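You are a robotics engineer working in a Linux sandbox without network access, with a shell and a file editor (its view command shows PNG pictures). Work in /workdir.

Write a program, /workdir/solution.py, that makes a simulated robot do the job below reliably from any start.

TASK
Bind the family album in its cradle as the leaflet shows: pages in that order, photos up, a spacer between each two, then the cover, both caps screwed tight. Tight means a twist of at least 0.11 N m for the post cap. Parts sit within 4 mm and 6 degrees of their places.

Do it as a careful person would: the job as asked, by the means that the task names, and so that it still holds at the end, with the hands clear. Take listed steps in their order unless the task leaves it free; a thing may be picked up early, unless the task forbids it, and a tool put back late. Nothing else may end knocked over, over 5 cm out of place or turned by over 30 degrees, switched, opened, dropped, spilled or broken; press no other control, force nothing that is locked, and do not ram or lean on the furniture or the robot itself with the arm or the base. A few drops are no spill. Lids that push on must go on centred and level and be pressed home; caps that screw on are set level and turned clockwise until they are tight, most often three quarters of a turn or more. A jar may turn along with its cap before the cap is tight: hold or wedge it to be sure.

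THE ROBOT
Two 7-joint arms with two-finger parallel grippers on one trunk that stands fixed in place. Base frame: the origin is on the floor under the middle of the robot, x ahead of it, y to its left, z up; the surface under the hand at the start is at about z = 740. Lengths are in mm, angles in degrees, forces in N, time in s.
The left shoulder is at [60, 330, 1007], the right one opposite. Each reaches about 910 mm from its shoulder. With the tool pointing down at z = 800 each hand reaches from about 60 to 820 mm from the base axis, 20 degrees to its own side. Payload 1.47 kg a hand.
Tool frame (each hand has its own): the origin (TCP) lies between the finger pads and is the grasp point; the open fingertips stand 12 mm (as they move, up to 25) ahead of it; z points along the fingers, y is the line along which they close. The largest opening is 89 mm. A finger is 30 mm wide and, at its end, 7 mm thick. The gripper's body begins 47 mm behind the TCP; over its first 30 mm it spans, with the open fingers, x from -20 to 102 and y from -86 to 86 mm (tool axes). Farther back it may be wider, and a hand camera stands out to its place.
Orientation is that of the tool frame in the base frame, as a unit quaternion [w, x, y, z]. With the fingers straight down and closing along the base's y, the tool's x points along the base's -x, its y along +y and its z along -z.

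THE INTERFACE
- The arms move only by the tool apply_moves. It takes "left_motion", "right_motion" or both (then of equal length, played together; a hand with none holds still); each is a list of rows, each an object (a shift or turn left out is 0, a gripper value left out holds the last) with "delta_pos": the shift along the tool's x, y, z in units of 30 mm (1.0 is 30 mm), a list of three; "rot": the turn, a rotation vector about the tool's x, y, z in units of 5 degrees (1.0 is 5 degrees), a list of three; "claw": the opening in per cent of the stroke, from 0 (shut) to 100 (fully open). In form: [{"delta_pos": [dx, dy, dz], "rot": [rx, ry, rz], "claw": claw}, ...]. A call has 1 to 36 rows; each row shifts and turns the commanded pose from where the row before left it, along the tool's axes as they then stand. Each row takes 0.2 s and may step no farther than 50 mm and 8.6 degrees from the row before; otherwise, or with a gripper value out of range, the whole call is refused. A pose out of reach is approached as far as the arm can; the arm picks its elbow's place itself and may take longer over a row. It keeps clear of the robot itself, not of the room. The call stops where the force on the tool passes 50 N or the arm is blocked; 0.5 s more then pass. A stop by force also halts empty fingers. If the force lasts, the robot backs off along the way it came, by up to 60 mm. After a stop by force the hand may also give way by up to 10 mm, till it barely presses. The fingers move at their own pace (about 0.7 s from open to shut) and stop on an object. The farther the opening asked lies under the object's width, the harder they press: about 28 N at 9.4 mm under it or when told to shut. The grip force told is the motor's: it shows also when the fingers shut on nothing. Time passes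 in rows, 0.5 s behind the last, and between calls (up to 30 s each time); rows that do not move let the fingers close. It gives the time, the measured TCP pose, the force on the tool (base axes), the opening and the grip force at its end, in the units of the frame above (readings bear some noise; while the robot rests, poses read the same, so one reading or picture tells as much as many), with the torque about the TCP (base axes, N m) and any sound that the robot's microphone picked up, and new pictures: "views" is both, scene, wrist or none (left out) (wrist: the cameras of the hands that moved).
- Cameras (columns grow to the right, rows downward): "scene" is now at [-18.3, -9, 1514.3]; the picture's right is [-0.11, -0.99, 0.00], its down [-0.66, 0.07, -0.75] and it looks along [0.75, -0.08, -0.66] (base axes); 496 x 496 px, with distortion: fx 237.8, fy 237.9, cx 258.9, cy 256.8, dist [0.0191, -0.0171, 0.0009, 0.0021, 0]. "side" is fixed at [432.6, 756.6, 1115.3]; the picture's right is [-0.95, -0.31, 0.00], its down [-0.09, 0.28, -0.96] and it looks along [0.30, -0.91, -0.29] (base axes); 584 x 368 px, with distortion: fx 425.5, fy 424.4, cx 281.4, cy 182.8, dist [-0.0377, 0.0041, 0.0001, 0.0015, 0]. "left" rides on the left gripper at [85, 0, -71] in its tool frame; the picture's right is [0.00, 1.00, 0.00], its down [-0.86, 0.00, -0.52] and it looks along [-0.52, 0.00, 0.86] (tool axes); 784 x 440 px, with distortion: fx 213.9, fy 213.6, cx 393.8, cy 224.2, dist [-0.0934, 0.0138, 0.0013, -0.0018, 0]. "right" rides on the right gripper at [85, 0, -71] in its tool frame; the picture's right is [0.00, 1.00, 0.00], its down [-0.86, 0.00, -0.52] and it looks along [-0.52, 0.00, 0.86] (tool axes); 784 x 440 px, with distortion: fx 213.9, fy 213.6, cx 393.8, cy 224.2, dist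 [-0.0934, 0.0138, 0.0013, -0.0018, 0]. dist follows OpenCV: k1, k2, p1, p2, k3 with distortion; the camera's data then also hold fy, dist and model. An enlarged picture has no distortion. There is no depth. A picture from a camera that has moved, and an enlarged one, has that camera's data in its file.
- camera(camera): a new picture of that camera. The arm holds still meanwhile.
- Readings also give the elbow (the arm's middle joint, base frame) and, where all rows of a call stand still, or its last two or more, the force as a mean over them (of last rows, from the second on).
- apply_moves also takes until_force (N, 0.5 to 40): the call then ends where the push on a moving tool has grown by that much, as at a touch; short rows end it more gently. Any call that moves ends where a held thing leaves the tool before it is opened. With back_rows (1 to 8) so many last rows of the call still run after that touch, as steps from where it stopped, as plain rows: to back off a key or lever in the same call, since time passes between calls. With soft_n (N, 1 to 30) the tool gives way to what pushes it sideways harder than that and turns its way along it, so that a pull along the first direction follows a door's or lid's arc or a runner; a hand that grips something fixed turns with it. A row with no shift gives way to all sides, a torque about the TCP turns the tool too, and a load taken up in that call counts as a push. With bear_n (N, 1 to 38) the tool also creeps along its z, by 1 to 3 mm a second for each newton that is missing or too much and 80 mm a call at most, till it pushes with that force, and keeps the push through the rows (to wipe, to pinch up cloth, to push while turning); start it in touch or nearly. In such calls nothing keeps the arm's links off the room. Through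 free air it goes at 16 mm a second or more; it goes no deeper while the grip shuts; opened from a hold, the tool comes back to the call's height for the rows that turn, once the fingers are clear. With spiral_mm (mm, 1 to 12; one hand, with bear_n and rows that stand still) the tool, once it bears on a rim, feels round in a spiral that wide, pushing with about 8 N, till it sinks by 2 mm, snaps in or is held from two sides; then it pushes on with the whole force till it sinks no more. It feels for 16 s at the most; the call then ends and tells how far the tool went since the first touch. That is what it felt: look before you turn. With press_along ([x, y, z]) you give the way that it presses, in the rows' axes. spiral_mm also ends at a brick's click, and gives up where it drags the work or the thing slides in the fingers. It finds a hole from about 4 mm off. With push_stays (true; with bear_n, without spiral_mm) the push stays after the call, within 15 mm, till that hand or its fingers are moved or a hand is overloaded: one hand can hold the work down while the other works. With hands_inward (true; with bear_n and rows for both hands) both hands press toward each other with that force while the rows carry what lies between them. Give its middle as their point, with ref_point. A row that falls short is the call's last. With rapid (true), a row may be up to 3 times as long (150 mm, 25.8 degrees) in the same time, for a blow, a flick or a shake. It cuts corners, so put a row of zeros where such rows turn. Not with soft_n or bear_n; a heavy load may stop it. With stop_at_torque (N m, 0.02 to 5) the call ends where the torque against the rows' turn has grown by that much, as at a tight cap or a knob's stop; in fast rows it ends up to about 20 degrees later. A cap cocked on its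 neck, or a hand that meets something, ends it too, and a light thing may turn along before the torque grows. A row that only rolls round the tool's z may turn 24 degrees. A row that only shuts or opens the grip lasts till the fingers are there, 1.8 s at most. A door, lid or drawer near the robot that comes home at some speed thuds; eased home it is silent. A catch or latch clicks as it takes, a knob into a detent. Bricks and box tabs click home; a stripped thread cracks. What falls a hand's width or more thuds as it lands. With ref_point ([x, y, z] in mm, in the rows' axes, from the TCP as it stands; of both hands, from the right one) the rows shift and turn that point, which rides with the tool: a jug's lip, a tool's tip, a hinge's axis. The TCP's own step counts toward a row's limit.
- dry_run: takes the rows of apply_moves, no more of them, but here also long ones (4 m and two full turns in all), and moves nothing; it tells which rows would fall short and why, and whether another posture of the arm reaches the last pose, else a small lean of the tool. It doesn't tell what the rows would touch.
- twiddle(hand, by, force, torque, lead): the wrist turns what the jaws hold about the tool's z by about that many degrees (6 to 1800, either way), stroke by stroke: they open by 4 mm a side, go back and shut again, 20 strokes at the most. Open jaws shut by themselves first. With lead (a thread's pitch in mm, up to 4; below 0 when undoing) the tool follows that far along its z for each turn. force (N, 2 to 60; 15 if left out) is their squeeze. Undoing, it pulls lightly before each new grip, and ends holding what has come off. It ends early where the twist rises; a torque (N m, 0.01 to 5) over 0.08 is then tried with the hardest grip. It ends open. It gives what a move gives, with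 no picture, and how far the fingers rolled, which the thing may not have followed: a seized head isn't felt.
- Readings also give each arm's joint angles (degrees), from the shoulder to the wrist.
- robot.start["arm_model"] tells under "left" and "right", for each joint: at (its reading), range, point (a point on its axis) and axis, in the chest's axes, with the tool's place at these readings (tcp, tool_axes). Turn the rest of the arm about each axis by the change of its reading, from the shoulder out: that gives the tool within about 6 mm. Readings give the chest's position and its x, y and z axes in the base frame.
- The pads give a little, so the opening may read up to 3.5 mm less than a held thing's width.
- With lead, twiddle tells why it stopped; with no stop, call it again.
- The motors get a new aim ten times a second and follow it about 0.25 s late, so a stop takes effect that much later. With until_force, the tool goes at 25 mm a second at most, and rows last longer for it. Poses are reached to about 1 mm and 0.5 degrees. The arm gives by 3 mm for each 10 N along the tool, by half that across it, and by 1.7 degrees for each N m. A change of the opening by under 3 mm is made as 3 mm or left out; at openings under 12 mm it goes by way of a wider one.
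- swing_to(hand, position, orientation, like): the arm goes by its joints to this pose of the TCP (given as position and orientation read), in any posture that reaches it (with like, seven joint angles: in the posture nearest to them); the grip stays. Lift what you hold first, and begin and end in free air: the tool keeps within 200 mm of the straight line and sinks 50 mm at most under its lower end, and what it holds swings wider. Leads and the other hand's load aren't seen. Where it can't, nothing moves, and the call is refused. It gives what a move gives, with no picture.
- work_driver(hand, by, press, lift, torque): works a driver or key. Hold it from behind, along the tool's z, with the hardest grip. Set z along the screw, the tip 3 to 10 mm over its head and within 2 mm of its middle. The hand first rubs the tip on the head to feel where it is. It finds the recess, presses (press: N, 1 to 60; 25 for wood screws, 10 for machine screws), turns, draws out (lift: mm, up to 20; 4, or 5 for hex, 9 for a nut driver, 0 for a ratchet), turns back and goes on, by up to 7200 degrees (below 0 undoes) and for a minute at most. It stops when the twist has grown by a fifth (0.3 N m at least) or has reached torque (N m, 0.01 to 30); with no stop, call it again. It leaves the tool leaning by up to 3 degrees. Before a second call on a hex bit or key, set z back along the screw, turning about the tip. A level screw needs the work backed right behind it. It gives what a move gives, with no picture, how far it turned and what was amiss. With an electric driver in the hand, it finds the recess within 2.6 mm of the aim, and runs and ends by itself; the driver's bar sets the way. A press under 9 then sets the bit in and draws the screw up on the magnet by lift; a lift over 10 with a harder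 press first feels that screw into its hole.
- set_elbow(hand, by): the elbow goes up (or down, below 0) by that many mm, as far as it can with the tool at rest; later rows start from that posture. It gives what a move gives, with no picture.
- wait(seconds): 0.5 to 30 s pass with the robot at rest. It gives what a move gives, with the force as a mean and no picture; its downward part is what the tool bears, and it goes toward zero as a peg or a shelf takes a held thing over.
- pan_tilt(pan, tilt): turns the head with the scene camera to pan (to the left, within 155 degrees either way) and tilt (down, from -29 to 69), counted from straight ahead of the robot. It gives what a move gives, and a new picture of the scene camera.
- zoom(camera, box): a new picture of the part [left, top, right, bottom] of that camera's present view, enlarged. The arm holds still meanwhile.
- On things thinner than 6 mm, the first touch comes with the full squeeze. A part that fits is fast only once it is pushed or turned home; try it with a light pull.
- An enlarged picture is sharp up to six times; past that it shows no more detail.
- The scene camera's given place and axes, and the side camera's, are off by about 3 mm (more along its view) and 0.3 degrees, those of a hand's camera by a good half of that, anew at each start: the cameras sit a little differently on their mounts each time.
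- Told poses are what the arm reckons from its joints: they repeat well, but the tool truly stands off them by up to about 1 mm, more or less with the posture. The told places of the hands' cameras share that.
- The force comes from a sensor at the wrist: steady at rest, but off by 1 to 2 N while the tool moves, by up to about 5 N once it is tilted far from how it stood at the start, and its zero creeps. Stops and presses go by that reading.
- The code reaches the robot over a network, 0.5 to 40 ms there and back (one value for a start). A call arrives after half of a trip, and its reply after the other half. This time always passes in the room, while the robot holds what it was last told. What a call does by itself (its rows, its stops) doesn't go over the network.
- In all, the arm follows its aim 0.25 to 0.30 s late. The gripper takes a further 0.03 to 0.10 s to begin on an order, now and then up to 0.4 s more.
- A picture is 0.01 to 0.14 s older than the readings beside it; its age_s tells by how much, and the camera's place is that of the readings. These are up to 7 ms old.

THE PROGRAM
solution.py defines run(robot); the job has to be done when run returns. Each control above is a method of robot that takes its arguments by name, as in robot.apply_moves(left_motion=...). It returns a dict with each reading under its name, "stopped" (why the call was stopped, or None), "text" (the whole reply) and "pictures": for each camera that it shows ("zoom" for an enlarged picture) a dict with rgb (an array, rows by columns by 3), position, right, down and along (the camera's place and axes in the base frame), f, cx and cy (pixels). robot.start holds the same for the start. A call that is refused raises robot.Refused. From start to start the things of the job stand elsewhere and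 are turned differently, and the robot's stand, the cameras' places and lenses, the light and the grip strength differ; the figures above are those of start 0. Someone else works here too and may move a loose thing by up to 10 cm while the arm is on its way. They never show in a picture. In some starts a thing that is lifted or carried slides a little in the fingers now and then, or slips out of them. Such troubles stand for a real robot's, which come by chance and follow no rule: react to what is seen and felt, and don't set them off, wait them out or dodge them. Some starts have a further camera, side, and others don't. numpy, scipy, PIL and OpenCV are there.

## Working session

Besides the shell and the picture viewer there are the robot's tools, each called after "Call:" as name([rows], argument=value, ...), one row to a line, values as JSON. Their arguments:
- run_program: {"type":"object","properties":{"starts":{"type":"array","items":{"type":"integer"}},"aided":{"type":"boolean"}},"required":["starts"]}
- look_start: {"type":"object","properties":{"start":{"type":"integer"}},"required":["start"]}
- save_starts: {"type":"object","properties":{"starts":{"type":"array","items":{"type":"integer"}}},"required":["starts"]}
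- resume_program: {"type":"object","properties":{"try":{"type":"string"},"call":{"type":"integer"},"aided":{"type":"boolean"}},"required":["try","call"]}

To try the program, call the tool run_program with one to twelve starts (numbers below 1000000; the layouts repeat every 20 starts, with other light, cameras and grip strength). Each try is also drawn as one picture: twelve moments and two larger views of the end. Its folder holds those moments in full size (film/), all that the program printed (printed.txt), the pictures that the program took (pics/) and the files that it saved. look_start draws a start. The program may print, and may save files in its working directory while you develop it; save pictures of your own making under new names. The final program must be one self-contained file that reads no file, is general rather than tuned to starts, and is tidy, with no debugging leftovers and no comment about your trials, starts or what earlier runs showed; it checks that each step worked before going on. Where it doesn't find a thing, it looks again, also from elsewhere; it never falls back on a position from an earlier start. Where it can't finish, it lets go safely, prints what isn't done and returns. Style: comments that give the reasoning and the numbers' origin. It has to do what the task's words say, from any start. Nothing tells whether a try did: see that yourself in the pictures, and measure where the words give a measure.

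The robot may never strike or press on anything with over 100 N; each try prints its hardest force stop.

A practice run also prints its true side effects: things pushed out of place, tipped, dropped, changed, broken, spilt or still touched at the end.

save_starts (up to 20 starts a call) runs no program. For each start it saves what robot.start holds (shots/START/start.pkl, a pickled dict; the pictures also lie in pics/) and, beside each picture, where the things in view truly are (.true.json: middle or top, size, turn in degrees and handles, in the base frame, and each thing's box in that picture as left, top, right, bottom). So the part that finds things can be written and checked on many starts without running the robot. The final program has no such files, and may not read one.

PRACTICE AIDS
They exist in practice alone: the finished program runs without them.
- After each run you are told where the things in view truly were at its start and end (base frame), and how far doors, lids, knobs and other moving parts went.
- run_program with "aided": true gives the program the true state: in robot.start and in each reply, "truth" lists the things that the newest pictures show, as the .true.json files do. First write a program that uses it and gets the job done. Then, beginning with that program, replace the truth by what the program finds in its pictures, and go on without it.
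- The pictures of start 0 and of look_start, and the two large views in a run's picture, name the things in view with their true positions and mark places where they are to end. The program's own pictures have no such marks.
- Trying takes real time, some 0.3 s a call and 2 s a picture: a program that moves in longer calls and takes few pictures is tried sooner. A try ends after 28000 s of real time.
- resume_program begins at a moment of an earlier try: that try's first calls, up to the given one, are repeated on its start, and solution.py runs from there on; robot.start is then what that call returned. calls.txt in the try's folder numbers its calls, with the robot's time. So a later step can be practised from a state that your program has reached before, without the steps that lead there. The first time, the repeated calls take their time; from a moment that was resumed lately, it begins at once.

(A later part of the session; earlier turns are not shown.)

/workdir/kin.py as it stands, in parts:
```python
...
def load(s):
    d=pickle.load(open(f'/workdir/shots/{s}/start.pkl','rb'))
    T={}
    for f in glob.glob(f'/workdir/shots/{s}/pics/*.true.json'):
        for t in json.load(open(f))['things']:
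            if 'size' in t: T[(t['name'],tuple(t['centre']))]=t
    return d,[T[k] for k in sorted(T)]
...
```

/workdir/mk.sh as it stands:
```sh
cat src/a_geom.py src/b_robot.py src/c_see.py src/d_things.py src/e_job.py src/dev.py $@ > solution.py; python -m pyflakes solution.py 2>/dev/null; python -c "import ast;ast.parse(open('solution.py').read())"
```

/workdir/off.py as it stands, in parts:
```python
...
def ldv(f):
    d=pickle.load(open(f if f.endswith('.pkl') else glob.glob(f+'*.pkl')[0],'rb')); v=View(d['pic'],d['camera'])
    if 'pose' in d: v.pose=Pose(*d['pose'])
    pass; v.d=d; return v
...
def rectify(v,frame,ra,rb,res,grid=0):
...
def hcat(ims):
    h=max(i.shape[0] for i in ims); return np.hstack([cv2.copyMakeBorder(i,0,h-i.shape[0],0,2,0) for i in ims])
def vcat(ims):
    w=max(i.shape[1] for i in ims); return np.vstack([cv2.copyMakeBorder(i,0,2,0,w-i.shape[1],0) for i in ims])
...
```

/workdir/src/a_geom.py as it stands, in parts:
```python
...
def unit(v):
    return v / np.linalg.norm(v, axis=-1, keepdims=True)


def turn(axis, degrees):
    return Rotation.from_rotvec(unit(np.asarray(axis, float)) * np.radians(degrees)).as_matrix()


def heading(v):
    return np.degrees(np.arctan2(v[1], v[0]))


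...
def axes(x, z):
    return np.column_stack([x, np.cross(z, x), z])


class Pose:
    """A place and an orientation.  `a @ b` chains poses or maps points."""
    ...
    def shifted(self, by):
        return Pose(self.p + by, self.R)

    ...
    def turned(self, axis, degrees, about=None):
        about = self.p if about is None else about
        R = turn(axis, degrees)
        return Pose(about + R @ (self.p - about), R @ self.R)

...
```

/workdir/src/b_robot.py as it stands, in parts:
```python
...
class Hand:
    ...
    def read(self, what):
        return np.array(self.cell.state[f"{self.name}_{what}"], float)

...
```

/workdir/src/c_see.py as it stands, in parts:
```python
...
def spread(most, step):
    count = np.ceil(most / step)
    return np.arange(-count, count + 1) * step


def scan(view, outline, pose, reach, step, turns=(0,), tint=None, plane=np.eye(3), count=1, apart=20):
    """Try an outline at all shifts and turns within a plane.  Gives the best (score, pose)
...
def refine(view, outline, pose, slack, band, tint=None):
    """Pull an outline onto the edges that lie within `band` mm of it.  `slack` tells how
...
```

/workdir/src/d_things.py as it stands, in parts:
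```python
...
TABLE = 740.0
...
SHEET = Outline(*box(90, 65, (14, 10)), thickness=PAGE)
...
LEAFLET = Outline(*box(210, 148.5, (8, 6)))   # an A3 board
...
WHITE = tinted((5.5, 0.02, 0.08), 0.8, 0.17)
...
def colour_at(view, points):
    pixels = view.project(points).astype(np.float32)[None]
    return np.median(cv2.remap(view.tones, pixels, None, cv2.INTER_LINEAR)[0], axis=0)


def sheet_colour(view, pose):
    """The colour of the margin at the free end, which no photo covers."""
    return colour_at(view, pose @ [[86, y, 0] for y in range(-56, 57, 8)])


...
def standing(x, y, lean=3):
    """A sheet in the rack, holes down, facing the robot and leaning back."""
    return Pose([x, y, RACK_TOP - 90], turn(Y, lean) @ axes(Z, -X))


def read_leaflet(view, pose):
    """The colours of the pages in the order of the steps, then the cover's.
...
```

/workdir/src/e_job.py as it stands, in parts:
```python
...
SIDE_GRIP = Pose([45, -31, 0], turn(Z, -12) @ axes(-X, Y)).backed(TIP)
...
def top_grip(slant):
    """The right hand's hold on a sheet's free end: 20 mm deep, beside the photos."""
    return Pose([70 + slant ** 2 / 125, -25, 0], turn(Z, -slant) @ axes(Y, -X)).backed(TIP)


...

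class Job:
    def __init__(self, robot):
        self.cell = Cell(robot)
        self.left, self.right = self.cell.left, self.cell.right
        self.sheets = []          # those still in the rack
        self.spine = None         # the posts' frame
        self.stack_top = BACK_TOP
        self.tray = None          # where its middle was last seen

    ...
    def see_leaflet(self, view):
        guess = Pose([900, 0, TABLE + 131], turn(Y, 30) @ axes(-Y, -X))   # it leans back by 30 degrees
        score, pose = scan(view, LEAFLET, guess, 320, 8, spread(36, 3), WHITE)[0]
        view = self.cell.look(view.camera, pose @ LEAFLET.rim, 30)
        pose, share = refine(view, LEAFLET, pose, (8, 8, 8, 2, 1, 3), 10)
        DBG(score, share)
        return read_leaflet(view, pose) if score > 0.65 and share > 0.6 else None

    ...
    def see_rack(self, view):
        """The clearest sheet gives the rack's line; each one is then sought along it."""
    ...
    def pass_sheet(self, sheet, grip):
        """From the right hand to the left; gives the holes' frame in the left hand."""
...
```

View /workdir/v/a.jpg

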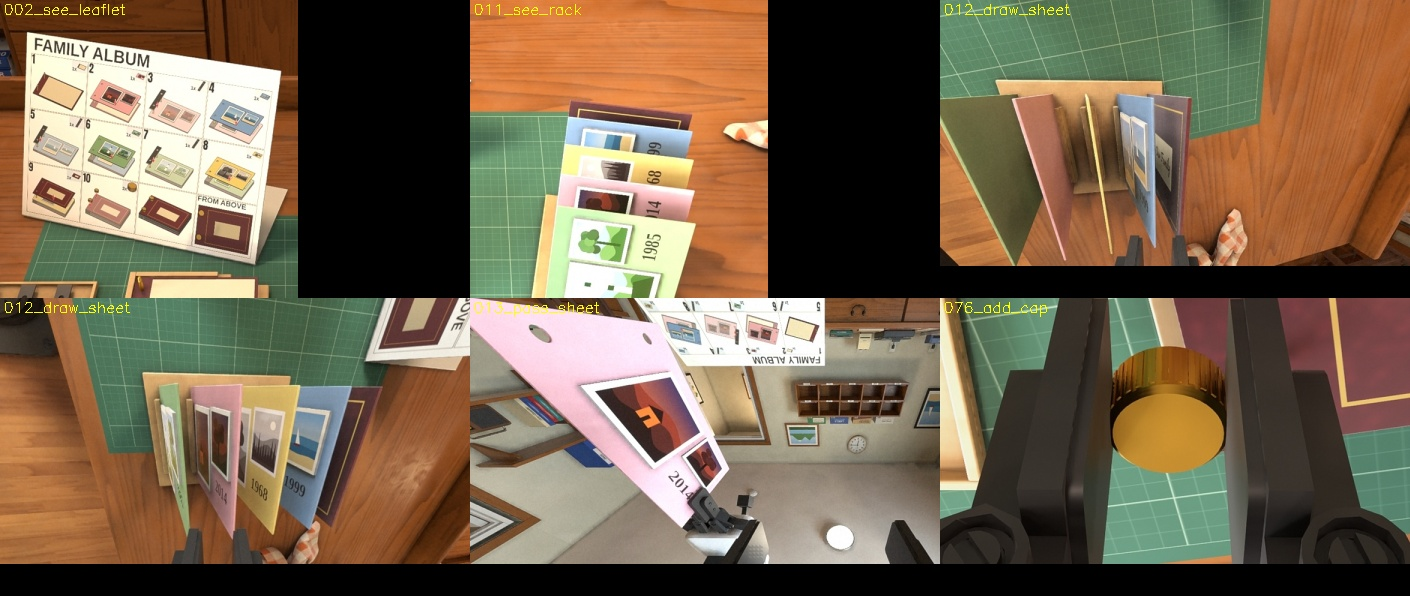

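```bash
cd /workdir && cat >> off.py <<'E'
import json
def layout(s):
    T={}
    for f in glob.glob(f'/workdir/shots/{s%20}/pics/*.true.json'):
        for t in json.load(open(f))['things']:
            if 'size' in t: T[(t['name'],tuple(t['centre']))]=t
    return [T[k] for k in sorted(T)]
def rack_truth(s):
    L=layout(s); pg=[t for t in L if t['name']=='album page']; cv=[t for t in L if t['name']=='album cover']
    yaw=pg[0]['yaw']; out={}
    for n,t in zip(('green','pink','yellow','blue','cover'),pg+cv):
        p=standing(0,0,5 if n!='cover' else 0.5).turned(Z,yaw); p.p=np.array(t['centre'],float); p=p.shifted(p.R[:,2]*(-0.5 if t['size'][2]>4 else 1)); out[n]=p
    return out
def hue(c):
    c=np.asarray(c); u=c[...,1]/2**.5; v=(c[...,1]+2*c[...,2])/6**.5
    return np.degrees(np.arctan2(v,u)),np.hypot(u,v)
def fc(c): h,s=hue(c); return '%.1f/%4.0f/%.2f'%(c[0],h,s)
E
cat > t8.py <<'E'
exec(open('off.py').read())
def DBG(*a): pass
for R in sorted(glob.glob('runs/02[15]_*')+glob.glob('runs/01[0-4]*')):
    s=int(R.split('start')[1]); 
    if not glob.glob(R+'/*see_rack.pkl') or not glob.glob(R+'/*see_leaflet.pkl'): continue
    T=rack_truth(s)
    v=ldv(R+'/001'); guess = Pose([900, 0, TABLE + 131], turn(Y, 30) @ axes(-Y, -X))
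    score, pose = scan(v, LEAFLET, guess, 320, 8, spread(36, 3), WHITE)[0]
    v=ldv(sorted(glob.glob(R+'/*see_leaflet.pkl'))[0]); pose, share = refine(v, LEAFLET, pose, (8, 8, 8, 2, 1, 3), 10)
    print(R[5:],'white',fc(colour_at(v,pose@[[x,135,0] for x in range(60,190,10)])))
    print('  leaf',' '.join(fc(c) for c in read_leaflet(v,pose)))
    for k in('see_rack','draw_sheet'):
        v=ldv(sorted(glob.glob(R+'/*%s.pkl'%k))[0])
        print('  '+k[:4],' '.join(fc(sheet_colour(v,T[n])) for n in('pink','blue','green','yellow','cover')))
    o=[]
    for f in sorted(glob.glob(R+'/*pass_sheet.pkl')):
        v=ldv(f); P=v.d['points']; o.append(fc(colour_at(v,np.linspace(P[0]*.95+P[3]*.05,P[1]*.95+P[2]*.05,15))))
    print('  pass',' '.join(o))
    o=[]
    for f in sorted(glob.glob(R+'/*_down.pkl')):
        v=ldv(f); P=v.d['points']; o.append(fc(colour_at(v,np.linspace(P[0],P[1],15)-10*Z)))
    print('  down',' '.join(o))
E
python t8.py
```

```text
021_start0 white 5.6/  90/0.06
  leaf 5.3/  39/0.34 5.1/-120/0.15 5.1/ 106/0.29 5.2/  77/0.59 4.4/  35/0.41
  see_ 5.1/  29/0.22 5.0/-120/0.11 5.1/ 112/0.19 5.2/  72/0.48 4.9/  65/0.31
  draw 4.9/  25/0.19 4.8/-121/0.21 4.9/ 101/0.18 5.0/  73/0.48 4.1/  17/0.20
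  pass 5.3/  -2/0.16 5.1/-118/0.35 5.1/ 162/0.18 5.2/  84/0.34 4.5/  15/0.27
  down 5.6/  37/0.05 5.3/-122/0.18 5.2/ 115/0.23 5.4/  83/0.39 4.5/  34/0.54
021_start2 white 5.6/  71/0.08
  leaf 5.3/  37/0.30 5.1/-121/0.13 5.1/ 108/0.27 5.2/  77/0.56 4.4/  34/0.41
  see_ 5.2/  31/0.26 5.1/-121/0.17 5.1/ 113/0.23 5.2/  75/0.51 4.3/  33/0.44
  draw 5.0/  26/0.23 4.8/-122/0.22 5.0/ 116/0.21 4.9/  76/0.48 4.0/  25/0.26
  pass 5.3/  28/0.24 5.1/-120/0.22
  down 5.4/  29/0.15
021_start8 white 5.4/  63/0.14
  leaf 5.1/  40/0.35 4.9/-123/0.14 4.8/ 106/0.31 5.0/  77/0.60 4.2/  37/0.43
  see_ 4.8/  48/0.34 4.7/ 108/0.08 4.7/  97/0.32 4.8/  66/0.64 4.1/  23/0.22
  draw 5.0/  45/0.25 4.9/ 180/0.08 4.9/ 120/0.24 5.0/  69/0.55 4.1/   4/0.19
  pass 5.3/  24/0.22
  down 5.5/  15/0.12
025_start1 white 5.6/  90/0.05
  leaf 5.3/  40/0.33 5.2/-117/0.08 5.1/ 100/0.31 5.2/  76/0.59 4.4/  36/0.46
  see_ 5.1/  30/0.26 5.0/-121/0.14 5.2/ 111/0.22 5.2/  73/0.53 4.2/  25/0.33
  draw 5.0/  26/0.23 4.9/-119/0.17 5.0/ 116/0.18 5.1/  73/0.48 4.2/  26/0.30
  pass 5.3/  21/0.22 5.1/-116/0.25 5.1/ 123/0.19 5.2/  79/0.44
  down 5.3/  26/0.21 5.3/-114/0.19 5.2/ 112/0.20 5.4/  82/0.34
025_start2 white 5.5/  68/0.08
  leaf 5.3/  37/0.30 5.1/-121/0.14 5.1/ 108/0.27 5.2/  78/0.56 4.4/  34/0.41
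  see_ 5.2/  31/0.26 5.1/-122/0.17 5.1/ 112/0.24 5.2/  75/0.51 4.3/  32/0.44
  draw 5.1/  26/0.22 4.9/-122/0.22 5.1/ 116/0.21 5.0/  76/0.48 4.1/  25/0.27
  pass 5.3/  27/0.24 5.1/-120/0.22 5.1/ 123/0.21 5.2/  79/0.47 4.5/  31/0.36
  down 5.4/  28/0.15 5.3/-120/0.19 5.1/ 117/0.21 5.4/  86/0.33 4.5/  31/0.53
025_start3 white 5.6/  90/0.02
  leaf 5.3/  42/0.37 5.2/-125/0.13 5.0/ 103/0.33 5.3/  77/0.60 4.4/  37/0.44
  see_ 5.5/  63/0.12 4.4/  -4/0.10 5.4/  93/0.19 5.1/  98/0.11 5.0/  61/0.68
  draw 4.5/  63/0.35 5.2/-121/0.16 5.2/ 103/0.25 4.6/  66/0.52 4.8/  33/0.14
  pass 4.8/  32/0.39 5.4/-117/0.19
  down 4.6/  34/0.58 5.5/-121/0.13
025_start4 white 5.5/  63/0.07
  leaf 5.1/  35/0.29 5.0/-121/0.21 4.9/ 117/0.25 5.1/  79/0.52 4.3/  30/0.36
  see_ 5.2/  22/0.20 5.1/-122/0.22 5.0/ 130/0.20 5.1/  76/0.46 4.3/  23/0.27
  draw 5.1/  21/0.19 5.0/-121/0.23 5.1/  91/0.18 5.1/  76/0.46 4.3/  23/0.25
  pass 5.4/  11/0.16 5.4/-123/0.25 5.3/ 143/0.18 5.5/  90/0.28 4.8/  24/0.30
  down 5.5/  16/0.07 5.5/-126/0.17 5.3/ 119/0.20 5.5/  90/0.31 4.5/  30/0.52
025_start5 white 5.3/  66/0.11
  leaf 5.1/  40/0.30 4.9/-128/0.08 4.8/ 115/0.27 4.9/  78/0.51 4.1/  34/0.38
  see_ 5.1/  31/0.24 5.0/-124/0.18 5.0/ 114/0.24 5.1/  77/0.51 4.2/  31/0.30
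  draw 5.1/  28/0.23 5.0/-122/0.20 5.1/ 106/0.22 5.1/  77/0.49 4.3/  29/0.28
  pass 5.6/ -17/0.07
  down 
025_start6 white 5.4/  62/0.11
  leaf 5.1/  37/0.31 4.9/-120/0.18 4.8/ 112/0.27 5.0/  78/0.54 4.2/  33/0.40
  see_ 5.2/  27/0.23 5.1/-121/0.22 5.0/ 119/0.21 5.2/  78/0.47 4.5/  34/0.39
  draw 5.2/  24/0.24 5.1/-120/0.23 5.2/ 109/0.22 5.2/  76/0.47 4.3/  25/0.31
  pass 5.4/  22/0.20 5.3/-118/0.23 5.1/ 122/0.18 5.2/  79/0.41 4.6/  28/0.35
  down 5.5/  25/0.08 5.3/-117/0.18 5.3/ 113/0.21 5.5/  90/0.31 4.7/  31/0.54
025_start7 white 5.5/  59/0.09
  leaf 5.2/  36/0.31 5.0/-118/0.14 4.9/ 106/0.27 5.1/  76/0.55 4.2/  35/0.45
  see_ 5.0/  28/0.25 5.0/-117/0.16 4.9/ 115/0.21 5.0/  73/0.51 4.2/  29/0.37
  draw 5.0/  26/0.24 5.0/-116/0.18 5.0/ 112/0.15 5.0/  74/0.49 4.3/  26/0.31
  pass 5.4/  15/0.15 5.3/-118/0.25 5.2/ 136/0.18 5.3/  82/0.36 4.7/  25/0.34
  down 5.5/  16/0.07 5.3/-117/0.18 5.1/ 115/0.20 5.5/  86/0.33 4.6/  29/0.54
025_start8 white 5.4/  63/0.14
  leaf 5.1/  40/0.35 4.9/-123/0.15 4.8/ 107/0.30 5.0/  77/0.60 4.2/  37/0.44
  see_ 4.8/  49/0.35 4.7/ 107/0.08 4.7/  96/0.32 4.8/  66/0.64 4.1/  21/0.21
  draw 4.9/  45/0.25 4.8/-178/0.09 4.8/ 118/0.26 4.9/  69/0.55 4.1/   4/0.19
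  pass 5.2/  24/0.22
  down 5.5/  15/0.13
```

```bash
cd /workdir && for s in 2 4 6; do echo == $s; grep '#' runs/025_start$s/log.txt | grep -e find_part -e add_cap -e 'square_up:' -e 'True' | sed 's/r\[[^]]*\]//g' | cut -c1-150; done
```

```text
== 2
   #21 find_part: 0.72 1.00 p[523.16 224.78 758.  ] 
   #35 find_part: 0.71 1.00 p[521.98 280.12 758.  ] 
   #49 find_part: 0.65 1.00 p[522.93 335.02 758.  ] 
   #73 square_up: p[-0.91 -8.86  0.  ] 
   #74 square_up: p[-0.18  1.05  0.  ] 
   #75 find_part: 0.89 1.00 p[432.87 244.54 756.  ] 
   #75 locate: add_cap 0.78 0.91 p[501.75 280.07 755.  ]  moved p[1.75 5.07 0.  ] 
   #76 locate: add_cap 0.89 0.97 p[432.59 244.79 756.  ]  moved p[-0.28  0.25  0.  ] 
   #78 locate: add_cap 0.96 1.00 p[503.73 121.4  850.94]  moved p[-0.78 -0.26  0.  ] 
   #79 add_cap: True [550.84  98.56 810.84] [550.6   98.48 815.  ]
   #80 tighten: 12 True 7.55 -0.09
   #82 find_part: 0.87 1.00 p[432.47 315.09 756.  ] 
   #82 locate: add_cap 0.80 1.00 p[501.32 280.74 755.  ]  moved p[1.32 5.74 0.  ] 
   #83 locate: add_cap 0.87 0.91 p[432.14 314.88 756.  ]  moved p[-0.33 -0.21  0.  ] 
   #85 locate: add_cap 0.92 1.00 p[426.11 122.24 851.01]  moved p[-0.77 -0.29  0.  ] 
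   #86 add_cap: True [470.92  98.3  810.71] [471.05  98.46 815.  ]
   #87 tighten: 12 True 5.74 -0.09
   #89 square_up: p[1.3  0.49 0.  ] 
== 4
   #23 find_part: 0.69 1.00 p[682.52 269.46 758.  ] 
   #37 find_part: 0.68 1.00 p[699.34 377.77 758.  ] 
   #52 find_part: 0.63 1.00 p[690.75 323.53 758.  ] 
   #77 square_up: p[-1.71 -9.53  0.  ] 
   #78 square_up: p[-0.37 -0.23  0.  ] 
   #79 find_part: 0.89 1.00 p[607.37 371.68 756.  ] 
   #79 locate: add_cap 0.80 0.72 p[670.22 327.98 755.  ]  moved p[-9.78 -2.02  0.  ] 
   #80 locate: add_cap 0.89 0.88 p[607.32 372.06 756.  ]  moved p[-0.04  0.38  0.  ] 
   #82 locate: add_cap 0.95 1.00 p[653.18 163.41 851.8 ]  moved p[-0.6   0.28  0.  ] 
   #83 add_cap: True [699.64 147.65 811.12] [700.2  147.86 815.  ]
   #84 tighten: 12 True 25.19 -0.06
   #86 find_part: 0.86 1.00 p[581.27 314.39 756.  ] 
   #86 locate: add_cap 0.77 0.62 p[670.05 328.02 755.  ]  moved p[-9.95 -1.98  0.  ] 
   #87 locate: add_cap 0.86 0.84 p[581.13 314.6  756.  ]  moved p[-0.14  0.21  0.  ] 
   #89 locate: add_cap 0.90 1.00 p[571.68 163.47 850.82]  moved p[-0.99  0.29 -0.  ] 
   #90 add_cap: True [620.04 148.69 810.86] [620.01 149.26 815.  ]
   #91 tighten: 12 True 25.84 -0.08
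   #93 square_up: p[-0.14  1.34  0.  ] 
== 6
   #21 find_part: 0.72 1.00 p[724.26 283.07 758.  ] 
   #26 add_spacer: True [ 0.54 -0.15  1.77]
   #37 find_part: 0.74 1.00 p[725.11 227.18 758.  ] 
   #41 add_spacer: True [-0.32  0.27  0.81]
   #52 find_part: 0.72 1.00 p[724.21 173.57 758.  ] 
   #76 square_up: p[ -1.53 -10.28   0.  ] 
   #77 square_up: p[ 0.23 -1.48  0.  ] 
   #78 square_up: p[ 0.96 -2.34  0.  ] 
   #79 square_up: p[-0.02 -0.68  0.  ] 
   #80 find_part: 0.89 1.00 p[634.68 263.81 756.  ] 
   #80 locate: add_cap 0.78 0.78 p[700.76 227.42 755.  ]  moved p[-4.24  2.42  0.  ] 
   #81 locate: add_cap 0.85 1.00 p[634.24 263.69 756.  ]  moved p[-0.44 -0.12  0.  ] 
   #83 locate: add_cap 0.85 1.00 p[702.92  65.78 850.99]  moved p[-0.63 -0.76  0.  ] 
   #84 add_cap: True [750.85  46.74 814.8 ] [750.58  46.71 815.  ]
   #85 tighten: 16 True 28.89 -0.06
   #87 find_part: 0.89 1.00 p[633.93 193.67 756.  ] 
   #87 locate: add_cap 0.79 0.81 p[700.58 227.36 755.  ]  moved p[-4.42  2.36  0.  ] 
   #88 locate: add_cap 0.86 1.00 p[633.38 193.99 756.  ]  moved p[-0.54  0.32  0.  ] 
   #90 locate: add_cap 0.90 1.00 p[624.91  69.39 850.91]  moved p[-1.03 -0.03  0.  ] 
   #91 add_cap: True [671.96  48.19 815.11] [671.36  47.7  815.  ]
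   #92 tighten: 13 True 27.62 -0.10
   #94 square_up: p[ 1.27 -0.21  0.  ] 
```

```bash
cd /workdir && for s in 1 2 3 4 6 7; do echo == $s; grep '#' runs/025_start$s/log.txt | grep -e 'lay_sheet' -e 'add_spacer: ' -e 'see_holes:' | sed 's/r\[[^]]*\]//g; s/^ *//; s/locate: lay_sheet/LY/; s/lay_sheet: //; s/add_spacer: /S/; s/see_holes: /H/; s/p\[[^]]*\]  *moved//; s/  */ /g' | grep -v ' H' | tr '\n' ';' | cut -c1-1500; echo; done
```

```text
== 1
#16 [ 0.06 -0.6 0.06 -0.51];#19 LY 0.74 0.98 p[-1.3 -6.03 0. ] ;#25 S[0.35 0.14 0.35 0.13];#25 SFalse [ 0.31 0.13 -0.71];#31 [ 1.03 -0.02 1.04 -0.22];#32 [0.32 0.25 0.32 0.03];#35 LY 0.84 0.96 p[-0.9 -1.81 0. ] ;#40 S[0.17 1.77 0.17 1.63];#41 S[0.13 0.16 0.13 0.08];#41 STrue [-0.34 -0.2 1.26];#47 [-0.22 0.34 -0.22 0.41];#50 LY 0.79 0.96 p[-1. -0.73 0. ] ;#55 S[-0.31 -0.42 -0.31 -0.18];#55 SFalse [ 0.34 -0.22 1.04];#61 [-0.48 -0.15 -0.48 0.06];#64 LY 0.56 0.96 p[-0.63 -0.54 0. ] ;

== 2
#16 [0.09 0.19 0.09 0.26];#19 LY 0.77 0.89 p[-1.25 -6.51 0. ] ;#25 S[ 0.44 0.09 0.45 -0.21];#25 SFalse [ 0.61 -0.09 0.3 ];#31 [ 0.73 -0.37 0.73 -0.52];#34 LY 0.84 0.96 p[-1.07 -2.07 0. ] ;#39 S[0.85 0.54 0.85 0.31];#39 SFalse [0.58 0.8 0.09];#45 [-0.28 0.04 -0.28 -0.01];#48 LY 0.83 0.96 p[-0.83 -1.41 0. ] ;#53 S[ 0.24 -0.07 0.24 -0.25];#53 SFalse [ 0.58 -0.21 -0.44];#59 [ 1.02 0.24 1.02 -0.09];#60 [-0.12 -0.12 -0.12 0.3 ];#63 LY 0.78 0.98 p[-0.89 -1.15 0. ] ;#68 [-0.98 -0.3 -0.98 0.16];#69 [-0.28 0.11 -0.28 -0.44];#72 LY 0.84 1.00 p[-0.5 -1.32 0. ] ;

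== 3
#16 [-0.57 -1.04 -0.57 -0.68];#17 [-0.39 0.72 -0.39 1.09];#18 [ 0.62 -0.39 0.62 -0.69];#21 LY 0.23 0.50 p[-0.2 1.45 0. ] ;#27 S[-0.56 -0.21 -0.56 -0.3 ];#27 SFalse [ 0.07 -0.05 0.12];#33 [ 0.26 -0.07 0.25 -0.63];#36 LY 0.82 0.96 p[-1.55 -2.48 0. ] ;#41 S[ 0.91 -0.1 0.91 -0.17];#42 S[-0.57 0.24 -0.57 0.15];#42 SFalse [0.2 0.17 0.5 ];

== 4
#16 [-0.97 -0.39 -0.97 -0.07];#17 [ 0.93 0.03 0.93 -0.13];#18 [-0.09 0.04 -0.09 -0.16];#21 LY 0.66 0.91 p[-1.11 -4.72 0. ] ;#27 S[0.22 0.09 0.22 0.08];#27 SFalse [-0.29 0.08 -0.14];#33 [-0.44 -0.53 -0.44 -0.38];#36 LY 0.80 0.95 p[-0.84 -2.53 0. ] ;#41 S[ 0.75 -0.2 0.75 -0.2 ];#41 SFalse [-0.24 -0.47 0.95];#47 [ 0.88 -0.22 0.88 -0.47];#48 [ 0.52 -0.06 0.52 -0.33];#51 LY 0.79 0.98 p[-0.83 -0.76 0. ] ;#56 S[0.32 0.79 0.32 1.01];#57 S[0.2 0.28 0.2 0.44];#57 SFalse [-0.03 0.26 0.7 ];#63 [-0.1 -1.14 -0.1 -1.4 ];#64 [-0.1 -0.37 -0.1 -0.7 ];#67 LY 0.66 0.91 p[-0.82 -0.48 0. ] ;#72 [0.28 0.35 0.27 0.83];#73 [ 0.2 -0.41 0.2 -0.52];#76 LY 0.72 0.98 p[-0.56 -0.68 0. ] ;

== 6
#16 [-0.56 -0.07 -0.56 0.37];#19 LY 0.67 0.96 p[-1.78 -4.94 0. ] ;#25 S[0.98 0.04 0.97 0.22];#26 S[ 0.31 -0.06 0.31 0.09];#26 STrue [ 0.54 -0.15 1.77];#32 [-0.67 -0.98 -0.67 -1.01];#33 [-0.62 -0.55 -0.62 -0.59];#36 LY 0.80 0.96 p[-0.67 -3.53 0. ] ;#41 S[-0.3 0.28 -0.3 0.04];#41 STrue [-0.32 0.27 0.81];#47 [-0.93 -0.28 -0.93 -0.12];#48 [-0.09 -0.09 -0.09 0.03];#51 LY 0.79 0.98 p[-0.9 -1.02 0. ] ;#56 S[-0.11 -0.03 -0.12 0.43];#56 SFalse [ 0.33 0.27 -0.62];#62 [ 0.54 0. 0.54 -0.33];#65 LY 0.77 1.00 p[-0.36 -0.38 0. ] ;#70 [ 0.22 -0.79 0.22 -0.97];#71 [0.55 1.09 0.55 0.59];#72 [-0.16 -0.11 -0.17 0.7 ];#75 LY 0.76 1.00 p[-0.79 -1.3 0. ] ;

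== 7
#16 [-0.23 -0.34 -0.23 -0.32];#19 LY 0.67 1.00 p[-1.6 -6.05 0. ] ;#25 S[0.32 0.54 0.32 0.22];#25 SFalse [ 0.62 -0.58 1.24];#31 [ 0.44 -0.36 0.44 -0.44];#34 LY 0.83 0.96 p[-1.2 -1.81 0. ] ;#39 S[0.66 0.82 0.66 0.62];#39 SFalse [ 0.07 -0.18 1.69];#45 [-0.35 -0.43 -0.35 -0.33];#48 LY 0.81 0.98 p[-0.93 -1. 0. ] ;#53 S[ 0.79 -0.24 0.78 0.1 ];#53 SFalse [ 0.31 -0.14 0.47];#59 [ 0.7 0.11 0.71 -0.31];#62 LY 0.65 0.98 p[-0.71 -0.55 0. ] ;#67 [-0.38 0.35 -0.38 0.43];#70 LY 0.84 1.00 p[-0.26 -1.36 0. ] ;
```

```bash
cd /workdir && grep -h "{'" runs/025_*/log.txt | head -5; grep -i -c -e sound -e crack -e thud -e click runs/025_*/calls.txt; grep -n -B4 -A3 'tighten: 12 True' runs/025_start2/log.txt | head -9 | cut -c1-230; sed -n '368,372p' runs/025_start2/calls.txt | cut -c1-200; grep -B1 'add_cap: True' runs/025_start[246]/log.txt | grep stopped | sed 's/ q\[[^]]*\]//' | cut -c1-150; cat src/x3.py | head -20
```

```text
runs/025_start1/calls.txt:0
runs/025_start2/calls.txt:0
runs/025_start3/calls.txt:0
runs/025_start4/calls.txt:0
runs/025_start5/calls.txt:0
runs/025_start6/calls.txt:0
runs/025_start7/calls.txt:0
runs/025_start8/calls.txt:0
398-365 t543 l tighten:1074<add_cap:1060 p[551.3, 90.6, 835.5] q[-17, 33, 49, 107, -31, 53, -39] F[0.3, 0.2, -0.4] T[-0.06, 0.06, 0.03] w28.1 g0   
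399-366 t547 l tighten:1075<add_cap:1060 p[556.8, 103.4, 835.1] q[1, 26, 26, 109, -14, 48, 69] F[0.4, 0.1, -0.2] T[-0.05, 0.07, 0.02] w28.1 g0   
400-367 t548 l tighten:1076<add_cap:1060 p[557.0, 103.2, 835.4] q[1, 26, 26, 109, -14, 49, 69] F[0.3, 0.0, -0.2] T[-0.06, 0.06, 0.04] w19.9 g25   
401-368 t551 l tighten:1079<add_cap:1060 p[558.2, 95.9, 835.3] q[-7, 29, 36, 107, -22, 50, 22] F[0.5, 0.3, 0.1] T[-0.08, 0.09, -0.05] w19.1 g26  stopped in row 8 (left hand): the torque grew by the amount asked; the commanded pose
402:   #80 tighten: 12 True 7.55 -0.09
403-369 t552 l tighten:1086<add_cap:1060 p[558.2, 95.9, 835.3] q[-7, 29, 36, 107, -22, 50, 22] F[0.4, 0.3, 0.0] T[-0.07, 0.07, 0.02] w27.7 g0   
404-370 t553 l add_cap:1061<run:1097 p[558.1, 96.1, 875.4] q[-8, 25, 38, 106, -18, 55, 20] F[0.6, 0.2, 0.0] T[-0.06, 0.09, 0.03] w27.7 g0   
405-372 t554 l rise:250<find_part:941 p[558.3, 96.3, 910.1] q[-8, 22, 38, 103, -16, 60, 18] F[0.4, 0.4, -0.5] T[-0.07, 0.09, 0.02] w27.7 g0   
--
368 551.0 s apply_moves
369 552.2 s apply_moves
370 553.3 s apply_moves
371 553.3 s zoom
372 554.1 s apply_moves
runs/025_start2/log.txt-315 t425 l add_cap:1056<run:1097 p[558.6, 94.9, 837.8] F[0.4, 0.4, 0.1] T[-0.09, 0.11, 0.0] w19.9 g26  stopped in row 5 (left 
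runs/025_start2/log.txt-387 t570 l add_cap:1056<run:1098 p[477.3, 94.8, 838.1] F[0.5, 0.4, 0.5] T[-0.05, 0.1, 0.03] w19.9 g26  stopped in row 5 (left 
runs/025_start4/log.txt-323 t476 l add_cap:1056<run:1097 p[707.6, 145.4, 838.4] F[0.4, -0.4, 0.1] T[0.01, 0.07, -0.02] w20.0 g24  stopped in row 6 (le
runs/025_start4/log.txt-395 t623 l add_cap:1056<run:1098 p[628.0, 146.2, 837.7] F[0.2, 0.0, 0.1] T[0.0, 0.02, -0.01] w19.5 g24  stopped in row 5 (left
runs/025_start6/log.txt-335 t488 l add_cap:1056<run:1097 p[751.5, 46.4, 844.9] F[-0.2, -0.1, -0.1] T[0.01, -0.01, -0.01] w19.7 g28  stopped in row 4 (
runs/025_start6/log.txt-423 t646 l add_cap:1056<run:1098 p[679.4, 44.7, 842.3] F[0.0, -0.2, 0.7] T[0.02, -0.05, 0.02] w20.1 g27  stopped in row 3 (lef
def run(robot):
    cell=Cell(robot); h=cell.left
    def arrive(goal,stopped): h.aim=goal
    h.arrive=arrive
    ax=np.array([620,48,950.])
    for lean,rad,n in ((0,8,17),(0,30,17),(10,30,17),(0,8,31),(14,8,17)):
        def stroke(a,b): return [pinch(ax,-25+w,lean,rad) for w in np.linspace(a,b,n)]
        h.swing(stroke(-60,60)[0]); o=[]
        for i in range(8):
            s=(-1)**i
            h.move(*stroke(-60*s,60*s)[1:],spin=43)
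            o.append(np.r_[turn(Z,25)@(h.pose.p-h.aim.p),h.aim.twist_to(h.pose)[2]])
        print(lean,rad,n); print(np.array(o).T.round(1))
```

```bash
cd /workdir && cat src/a_geom.py > solution.py && cat >> solution.py <<'E'
def run(robot):
    np.set_printoptions(precision=2,suppress=True,linewidth=170)
    def caps():
        r=robot.camera(camera='left')
        print([{k:v for k,v in t.items() if k not in('box','size')} for t in r['truth'] if t['name']=='post cap' and t['centre'][2]>800])
    def yaw(r):
        w,x,y,z=r['left_orientation']; return heading(Rotation.from_quat([x,y,z,w]).as_matrix()[:,0])
    def tq():
        r=robot.wait(seconds=2); return round(yaw(r),1),r['left_ft_torque'][2],r['left_width']
    caps(); print(tq())
    r=robot.apply_moves(left_motion=[dict(claw=0)]); print(list(r.keys())); print(r['text'][-300:])
    print(tq())
    for i in range(14):
        r=robot.apply_moves(left_motion=[dict(rot=[0,0,0.2])]*2,ref_point=[-8,0,20]); print(tq(),end=' ')
    caps()
    for i in range(14):
        r=robot.apply_moves(left_motion=[dict(rot=[0,0,-0.2])]*2,ref_point=[-8,0,20]); print(tq(),end=' ')
    caps()
E
```

```text
(no output)
```

Call:
resume_program(try="025_start2", call=369, aided=true)

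```text
start 2: the program ran to its end; ended at 655 s after 62 calls; force stops 0; side effects: album cap is still touched; picture: runs/026_start2/film.png
truly, at the start (base frame, mm): album page middle [430.0, -271.0, 840.0], turned -9.0 degrees; spacer strip middle [522.0, 335.0, 756.0], turned -90.0 degrees; album page middle [513.0, -285.0, 840.0], turned -9.0 degrees; spacer strip middle [522.0, 280.0, 756.0], turned -90.0 degrees; album page middle [389.0, -264.0, 840.0], turned -9.0 degrees; spacer strip middle [522.0, 225.0, 756.0], turned -90.0 degrees; album page middle [473.0, -278.0, 840.0], turned -9.0 degrees; album cover middle [548.0, -291.0, 840.0], turned 170.0 degrees; post cap middle [432.0, 315.0, 750.0], turned 90.0 degrees; post cap middle [432.0, 245.0, 750.0], turned 90.0 degrees; album back middle [510.0, 20.0, 800.0], turned -90.0 degrees; binding cradle middle [510.0, 20.0, 765.0], turned -90.0 degrees; page rack middle [466.0, -277.0, 758.0], turned -99.0 degrees; binding tray middle [500.0, 280.0, 747.0], turned -90.0 degrees; album leaflet middle [790.0, 53.0, 873.0], turned -106.0 degrees
truly, at the end (base frame, mm): album page middle [510.0, 19.0, 790.0], turned -89.0 degrees; spacer strip middle [510.0, 98.0, 801.0], turned -89.0 degrees; album page middle [510.0, 19.0, 795.0], turned -89.0 degrees; spacer strip middle [511.0, 98.0, 796.0], turned -89.0 degrees; album page middle [510.0, 20.0, 800.0], turned -89.0 degrees; spacer strip middle [510.0, 98.0, 791.0], turned -89.0 degrees; album page middle [510.0, 20.0, 804.0], turned -89.0 degrees; album cover middle [510.0, 20.0, 806.0], turned -89.0 degrees; post cap middle [432.0, 315.0, 750.0], turned 90.0 degrees; post cap middle [550.0, 98.0, 813.0], turned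 28.0 degrees; album back middle [511.0, 20.0, 800.0], turned -89.0 degrees; binding cradle middle [510.0, 20.0, 765.0], turned -90.0 degrees; binding tray middle [500.0, 280.0, 747.0], turned -90.0 degrees; album leaflet middle [790.0, 53.0, 873.0], turned -106.0 degrees; page rack middle [466.0, -277.0, 758.0], turned -99.0 degrees
[{'name': 'post cap', 'centre': [551.0, 98.0, 813.0], 'yaw': 29.0, 'tilt': 0, 'foot_top_z': [808.0, 819.0]}]
(np.float64(-17.6), 0.03, 27.7)
['stopped', 'text', 'time', 'left_position', 'left_orientation', 'left_ft_force', 'left_mean force', 'left_ft_torque', 'left_width', 'left_grasp_force', 'left_joint angles', 'left_elbow', 'right_position', 'right_orientation', 'right_ft_force', 'right_mean force', 'right_ft_torque', 'right_width', 'right_grasp_force', 'right_joint angles', 'right_elbow', "left joints allow a turn about the tool's z of", 'chest position', 'chest axes', 'head pan, tilt', 'truth', 'pictures']
 0.0
right_joint angles: [-29.7, -32.4, 0.5, 124.5, 0.3, 87.9, -29.4]
right_elbow: [-38.0, -274.0, 1282.0]
left joints allow a turn about the tool's z of: [220.0, -170.0]
chest position: [-0.1, -0.1, 1007.1]
chest axes: [[1.0, 0.0, 0.0], [0.0, 1.0, 0.0], [0.0, 0.0, 1.0]]
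head pan, tilt: [-0.1, 46.4]
(np.float64(-17.6), 0.02, 19.1)
(np.float64(-19.3), 0.09, 19.5) (np.float64(-21.1), 0.1, 19.5) (np.float64(-23.3), 0.1, 19.5) (np.float64(-25.5), 0.09, 19.5) (np.float64(-27.2), 0.08, 19.5) (np.float64(-29.2), 0.08, 19.9) (np.float64(-31.3), 0.08, 19.9) (np.float64(-33.1), 0.09, 19.9) (np.float64(-35.3), 0.09, 19.9) (np.float64(-37.4), 0.09, 19.9) (np.float64(-39.3), 0.07, 19.9) (np.float64(-41.3), 0.07, 19.9) (np.float64(-43.4), 0.07, 19.5) (np.float64(-45.5), 0.06, 19.5) [{'name': 'post cap', 'centre': [551.0, 98.0, 813.0], 'yaw': 24.0, 'tilt': 0, 'foot_top_z': [808.0, 819.0]}]
(np.float64(-43.6), -0.01, 19.5) (np.float64(-41.7), -0.01, 19.5) (np.float64(-39.5), -0.01, 19.9) (np.float64(-37.4), -0.01, 19.9) (np.float64(-35.6), -0.01, 19.9) (np.float64(-33.4), -0.01, 19.9) (np.float64(-31.7), -0.01, 19.9) (np.float64(-29.7), -0.01, 19.9) (np.float64(-27.7), -0.02, 19.9) (np.float64(-25.5), 0.0, 19.9) (np.float64(-23.4), -0.01, 19.5) (np.float64(-21.7), 0.03, 19.5) (np.float64(-19.5), 0.0, 19.5) (np.float64(-17.5), -0.01, 19.1) [{'name': 'post cap', 'centre': [550.0, 98.0, 813.0], 'yaw': 28.0, 'tilt': 0, 'foot_top_z': [808.0, 819.0]}]
```

```bash
cd /workdir && cat src/a_geom.py > solution.py && cat >> solution.py <<'E'
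def run(robot):
    np.set_printoptions(precision=2,suppress=True,linewidth=170)
    def caps():
        r=robot.camera(camera='left')
        return [t['yaw'] for t in r['truth'] if t['name'] in('post cap','album cover') and t['centre'][2]>800]
    def yaw(r):
        w,x,y,z=r['left_orientation']; return float(heading(Rotation.from_quat([x,y,z,w]).as_matrix()[:,0]))
    ref=[-8,0,20]
    r=robot.wait(seconds=1); y0=yaw(r); print('start',caps(),r['left_ft_torque'][2])
    for step,n,tq in ((0.2,15,0.1),(0.2,15,0.15),(0.2,15,0.2),(0.2,15,0.3),(0.6,10,0.15),(0.6,10,0.2),(0.6,10,0.3),(1.6,5,0.2),(1.6,5,0.3),(1.6,5,0.4),(1.6,5,0.6)):
        r=robot.apply_moves(left_motion=[dict(claw=0)]); a=yaw(r); t0=r['left_ft_torque'][2]
        r=robot.apply_moves(left_motion=[dict(rot=[0,0,step])]*n,ref_point=ref,stop_at_torque=tq)
        print(step*25,'deg/s',tq,'turned %.1f'%(a-yaw(r)),'T %.2f'%(r['left_ft_torque'][2]-t0),r['left_width'],r['left_grasp_force'],(r['stopped'] or '')[:60],caps(),[l for l in r['text'].split('\n') if 'sound' in l or 'hear' in l])
        r=robot.apply_moves(left_motion=[dict(claw=32)]); d=y0-yaw(r)
        r=robot.apply_moves(left_motion=[dict(rot=[0,0,-d/30])]*6,ref_point=ref)
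E
```

```text
(no output)
```

Call:
resume_program(try="025_start2", call=369, aided=true)

```text
start 2: the program ran to its end; ended at 614 s after 57 calls; force stops 0; side effects: none; picture: runs/027_start2/film.png
truly, at the start (base frame, mm): album page middle [430.0, -271.0, 840.0], turned -9.0 degrees; spacer strip middle [522.0, 335.0, 756.0], turned -90.0 degrees; album page middle [513.0, -285.0, 840.0], turned -9.0 degrees; spacer strip middle [522.0, 280.0, 756.0], turned -90.0 degrees; album page middle [389.0, -264.0, 840.0], turned -9.0 degrees; spacer strip middle [522.0, 225.0, 756.0], turned -90.0 degrees; album page middle [473.0, -278.0, 840.0], turned -9.0 degrees; album cover middle [548.0, -291.0, 840.0], turned 170.0 degrees; post cap middle [432.0, 315.0, 750.0], turned 90.0 degrees; post cap middle [432.0, 245.0, 750.0], turned 90.0 degrees; album back middle [510.0, 20.0, 800.0], turned -90.0 degrees; binding cradle middle [510.0, 20.0, 765.0], turned -90.0 degrees; page rack middle [466.0, -277.0, 758.0], turned -99.0 degrees; binding tray middle [500.0, 280.0, 747.0], turned -90.0 degrees; album leaflet middle [790.0, 53.0, 873.0], turned -106.0 degrees
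truly, at the end (base frame, mm): album page middle [509.0, 20.0, 790.0], turned -91.0 degrees; spacer strip middle [511.0, 99.0, 801.0], turned -91.0 degrees; album page middle [509.0, 20.0, 795.0], turned -91.0 degrees; spacer strip middle [512.0, 99.0, 796.0], turned -91.0 degrees; album page middle [509.0, 21.0, 800.0], turned -91.0 degrees; spacer strip middle [511.0, 99.0, 791.0], turned -90.0 degrees; album page middle [510.0, 21.0, 804.0], turned -91.0 degrees; album cover middle [510.0, 21.0, 806.0], turned -91.0 degrees; post cap middle [432.0, 315.0, 750.0], turned 90.0 degrees; post cap middle [551.0, 98.0, 813.0], turned 23.0 degrees; album back middle [510.0, 20.0, 800.0], turned -91.0 degrees; binding cradle middle [510.0, 20.0, 765.0], turned -90.0 degrees; binding tray middle [500.0, 280.0, 747.0], turned -90.0 degrees; album leaflet middle [790.0, 53.0, 873.0], turned -106.0 degrees; page rack middle [466.0, -277.0, 758.0], turned -99.0 degrees
start [-90.0, 29.0] 0.02
5.0 deg/s 0.1 turned 0.5 T 0.03 19.1 26.0 stopped in row 3 (left hand): the torque grew by the amount  [-91.0, 28.0] []
5.0 deg/s 0.15 turned 0.6 T -0.07 19.1 26.3 stopped in row 3 (left hand): the torque grew by the amount  [-91.0, 28.0] []
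5.0 deg/s 0.2 turned 2.0 T -0.04 19.5 26.0 stopped in row 3 (left hand): the torque grew by the amount  [-91.0, 28.0] []
5.0 deg/s 0.3 turned 14.3 T 0.13 19.9 25.6  [-91.0, 25.0] []
15.0 deg/s 0.15 turned 3.0 T -0.05 19.1 25.9 stopped in row 3 (left hand): the torque grew by the amount  [-90.0, 26.0] []
15.0 deg/s 0.2 turned 5.0 T 0.03 19.5 25.8 stopped in row 3 (left hand): the torque grew by the amount  [-91.0, 25.0] []
15.0 deg/s 0.3 turned 29.7 T 0.01 19.5 25.8  [-91.0, 25.0] []
40.0 deg/s 0.2 turned 5.8 T 0.07 19.5 25.7 stopped in row 3 (left hand): the torque grew by the amount  [-91.0, 24.0] []
40.0 deg/s 0.3 turned 40.0 T 0.18 19.5 26.1  [-91.0, 24.0] []
40.0 deg/s 0.4 turned 39.5 T 0.16 19.5 25.9  [-91.0, 23.0] []
40.0 deg/s 0.6 turned 39.5 T 0.16 19.5 25.8  [-91.0, 23.0] []
```

```bash
cd /workdir && grep -l "left the tool" runs/*/log.txt runs/*/printed.txt 2>/dev/null; for f in $(grep -l "left the tool" runs/01*/log.txt); do echo $f; grep -B9 "left the tool" $f | sed 's/ q\[[^]]*\]//' | cut -c1-170; done; python - <<'E'
import re,glob
# in-hand changes seen in the full runs
for f in sorted(glob.glob('/workdir/runs/02[15]_*/log.txt')):
    o=[]
    for l in open(f):
        m=re.search(r'locate: (pass_sheet|see_strip|see_holes) (\S+) (\S+) .*moved p\[([^]]*)\] r\[([^]]*)\]',l)
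        if m:
            p=[float(x) for x in m[4].split()]; r=[float(x) for x in m[5].split()]
            if max(map(abs,p))>2.5 or max(map(abs,r))>1.5: o.append('%s %s %s'%(m[1][:6],p,r))
    print(f[14:25],o)
E
```

```text
runs/019_start0/log.txt
runs/020_start0/log.txt
runs/025_start1/log.txt
runs/025_start8/log.txt
runs/019_start0/printed.txt
runs/020_start0/printed.txt
runs/025_start1/printed.txt
runs/025_start8/printed.txt
runs/019_start0/log.txt
79 t119 l pick:923<add_spacer:954 p[721.0, 229.3, 777.0] F[-0.3, -0.6, 1.0] T[0.08, -0.02, 0.01] w22.0 g27   
80 t120 l pick:926<add_spacer:954 p[720.6, 229.6, 801.7] F[0.0, -0.5, 0.0] T[0.08, 0.0, 0.01] w22.0 g28   
81 t122 l rise:249<pick:927 p[721.7, 230.2, 875.4] F[-0.5, -0.2, 0.6] T[0.03, -0.05, 0.0] w22.0 g28   
82 t124 l add_spacer:967<run:1060 p[651.1, 71.1, 867.3] F[-0.1, -0.5, 0.5] T[0.06, 0.01, -0.01] w22.0 g28   
   #23 find_posts: 0.54 1.00 p[709.53  45.87 813.73] r[ 0.   0.  -0.3]
   #24 locate: see_strip 0.50 0.91 p[652.27  71.59 846.56] r[ 0.   1.  -0.3] moved p[-0.39  0.28 -1.74] r[ 0.   1.  -0.1]
85 t126 l add_spacer:972<run:1060 p[709.0, 46.0, 844.5] F[-0.3, -0.2, 0.4] T[0.03, -0.03, 0.0] w22.0 g28   
   #25 locate: see_strip 0.50 0.90 p[710.83  46.27 823.54] r[-0.1 -0.8 -0. ] moved p[ 0.29 -0.18 -0.24] r[ 0.  -0.7  0.2]
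   #25 add_spacer: [1.3  0.19 1.29 0.62]
87 t127 l add_spacer:972<run:1060 p[709.6, 46.2, 848.0] F[-0.4, -0.1, 0.1] T[0.04, -0.05, -0.01] w0.0 g22  stopped in row 1 (left hand): the held thing left the tool; the
021_start0/ ['pass_s [-3.98, -1.55, 0.44] [0.0, -0.0, 2.1]', 'see_ho [-4.53, 4.83, 0.57] [-0.0, 0.0, 2.4]', 'see_ho [-2.12, 2.68, 1.13] [0.0, 0.0, 1.6]', 'pass_s [-7.6, -7.94, -0.27] [0.0, 0.0, 7.7]', 'see_ho [-7.17, 10.46, 1.54] [0.0, 0.0, 0.6]', 'see_ho [-7.32, 13.39, 1.11] [0.0, -0.0, 4.5]', 'see_ho [-5.68, 5.23, 0.65] [0.0, -0.0, 3.2]']
021_start2/ []
021_start8/ ['pass_s [-5.62, -2.1, -0.35] [-0.0, -0.0, 2.7]', 'see_ho [-4.07, 1.19, -2.77] [-0.0, -0.0, -0.2]', 'see_ho [0.94, -0.8, 2.74] [0.0, 0.0, -0.2]']
025_start1/ ['see_st [-0.41, -0.19, -2.89] [0.0, -0.2, 0.1]', 'pass_s [-1.33, 2.75, -0.46] [0.0, -0.0, 0.2]', 'see_ho [-3.2, 3.27, 0.78] [-0.0, 0.0, 1.7]']
025_start2/ []
025_start3/ []
025_start4/ ['see_st [0.0, 0.1, -2.77] [-0.0, -0.1, -0.1]']
025_start5/ []
025_start6/ ['pass_s [-3.34, -5.43, -0.05] [0.0, -0.0, 4.2]', 'pass_s [-2.35, -2.0, 1.16] [-0.0, -0.0, 2.8]', 'pass_s [-6.92, -1.66, 0.27] [-0.0, -0.0, 3.5]', 'see_ho [-2.52, -2.38, 0.74] [-0.0, -0.0, -0.5]', 'pass_s [-8.61, -3.5, 1.51] [0.0, 0.0, 3.4]', 'see_ho [-4.92, 2.51, 0.05] [0.0, -0.0, 1.4]']
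025_start7/ ['see_ho [-2.69, 1.74, 0.45] [0.0, -0.0, 0.2]', 'pass_s [-2.01, -4.83, 0.23] [-0.0, 0.0, 2.5]', 'see_ho [-7.73, 7.68, 0.68] [-0.0, 0.0, 2.6]', 'pass_s [-4.33, -1.77, 0.39] [0.0, 0.0, 2.1]', 'see_ho [-5.4, 5.55, 1.19] [-0.0, 0.0, 1.8]', 'see_ho [-0.62, 2.56, 0.35] [-0.0, -0.0, -0.1]', 'pass_s [-7.67, -4.38, 0.77] [-0.0, -0.0, 3.5]']
025_start8/ ['pass_s [-5.44, -0.79, -0.84] [0.0, 0.0, 2.4]', 'see_ho [-3.45, 0.73, -0.18] [0.0, 0.0, 0.3]']
```

```bash
cd /workdir && cat > t8.py <<'E'
exec(open('off.py').read())
src=open('src/e_job.py').read(); exec(src[:src.index('class Job')])
def DBG(*a): pass
ims=[]
for f in sorted(glob.glob('runs/025_start2/*pass_sheet.pkl'))[:4]:
    v=ldv(f); P=v.d['points']; ex=unit(P[2]-P[0]); ey=unit(P[1]-P[0]); pose=Pose(P.mean(0),np.column_stack([ex,ey,np.cross(ex,ey)]))
    pose,_=refine(v,SHEET,pose,(5,5,1,0,0,4),4)
    im=rectify(v,pose,(-100,120),(-90,75),0.35,20)
    for g,c in((SIDE_GRIP,(0,0,255)),(top_grip(0),(255,0,0)),(top_grip(25),(255,0,255)),(top_grip(-25),(255,255,255))):
        Q=g@np.array([[-16,0,24],[16,0,24],[16,0,-20],[-16,0,-20.]])
        cv2.polylines(im,[np.c_[(Q[:,0]+100)/.35,(75-Q[:,1])/.35].astype(np.int32)],True,c,1)
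    ims.append(im)
cv2.imwrite('v/a.jpg',vcat([hcat(ims[:2]),hcat(ims[2:])]))
E
python t8.py
```

```text
(no output)
```

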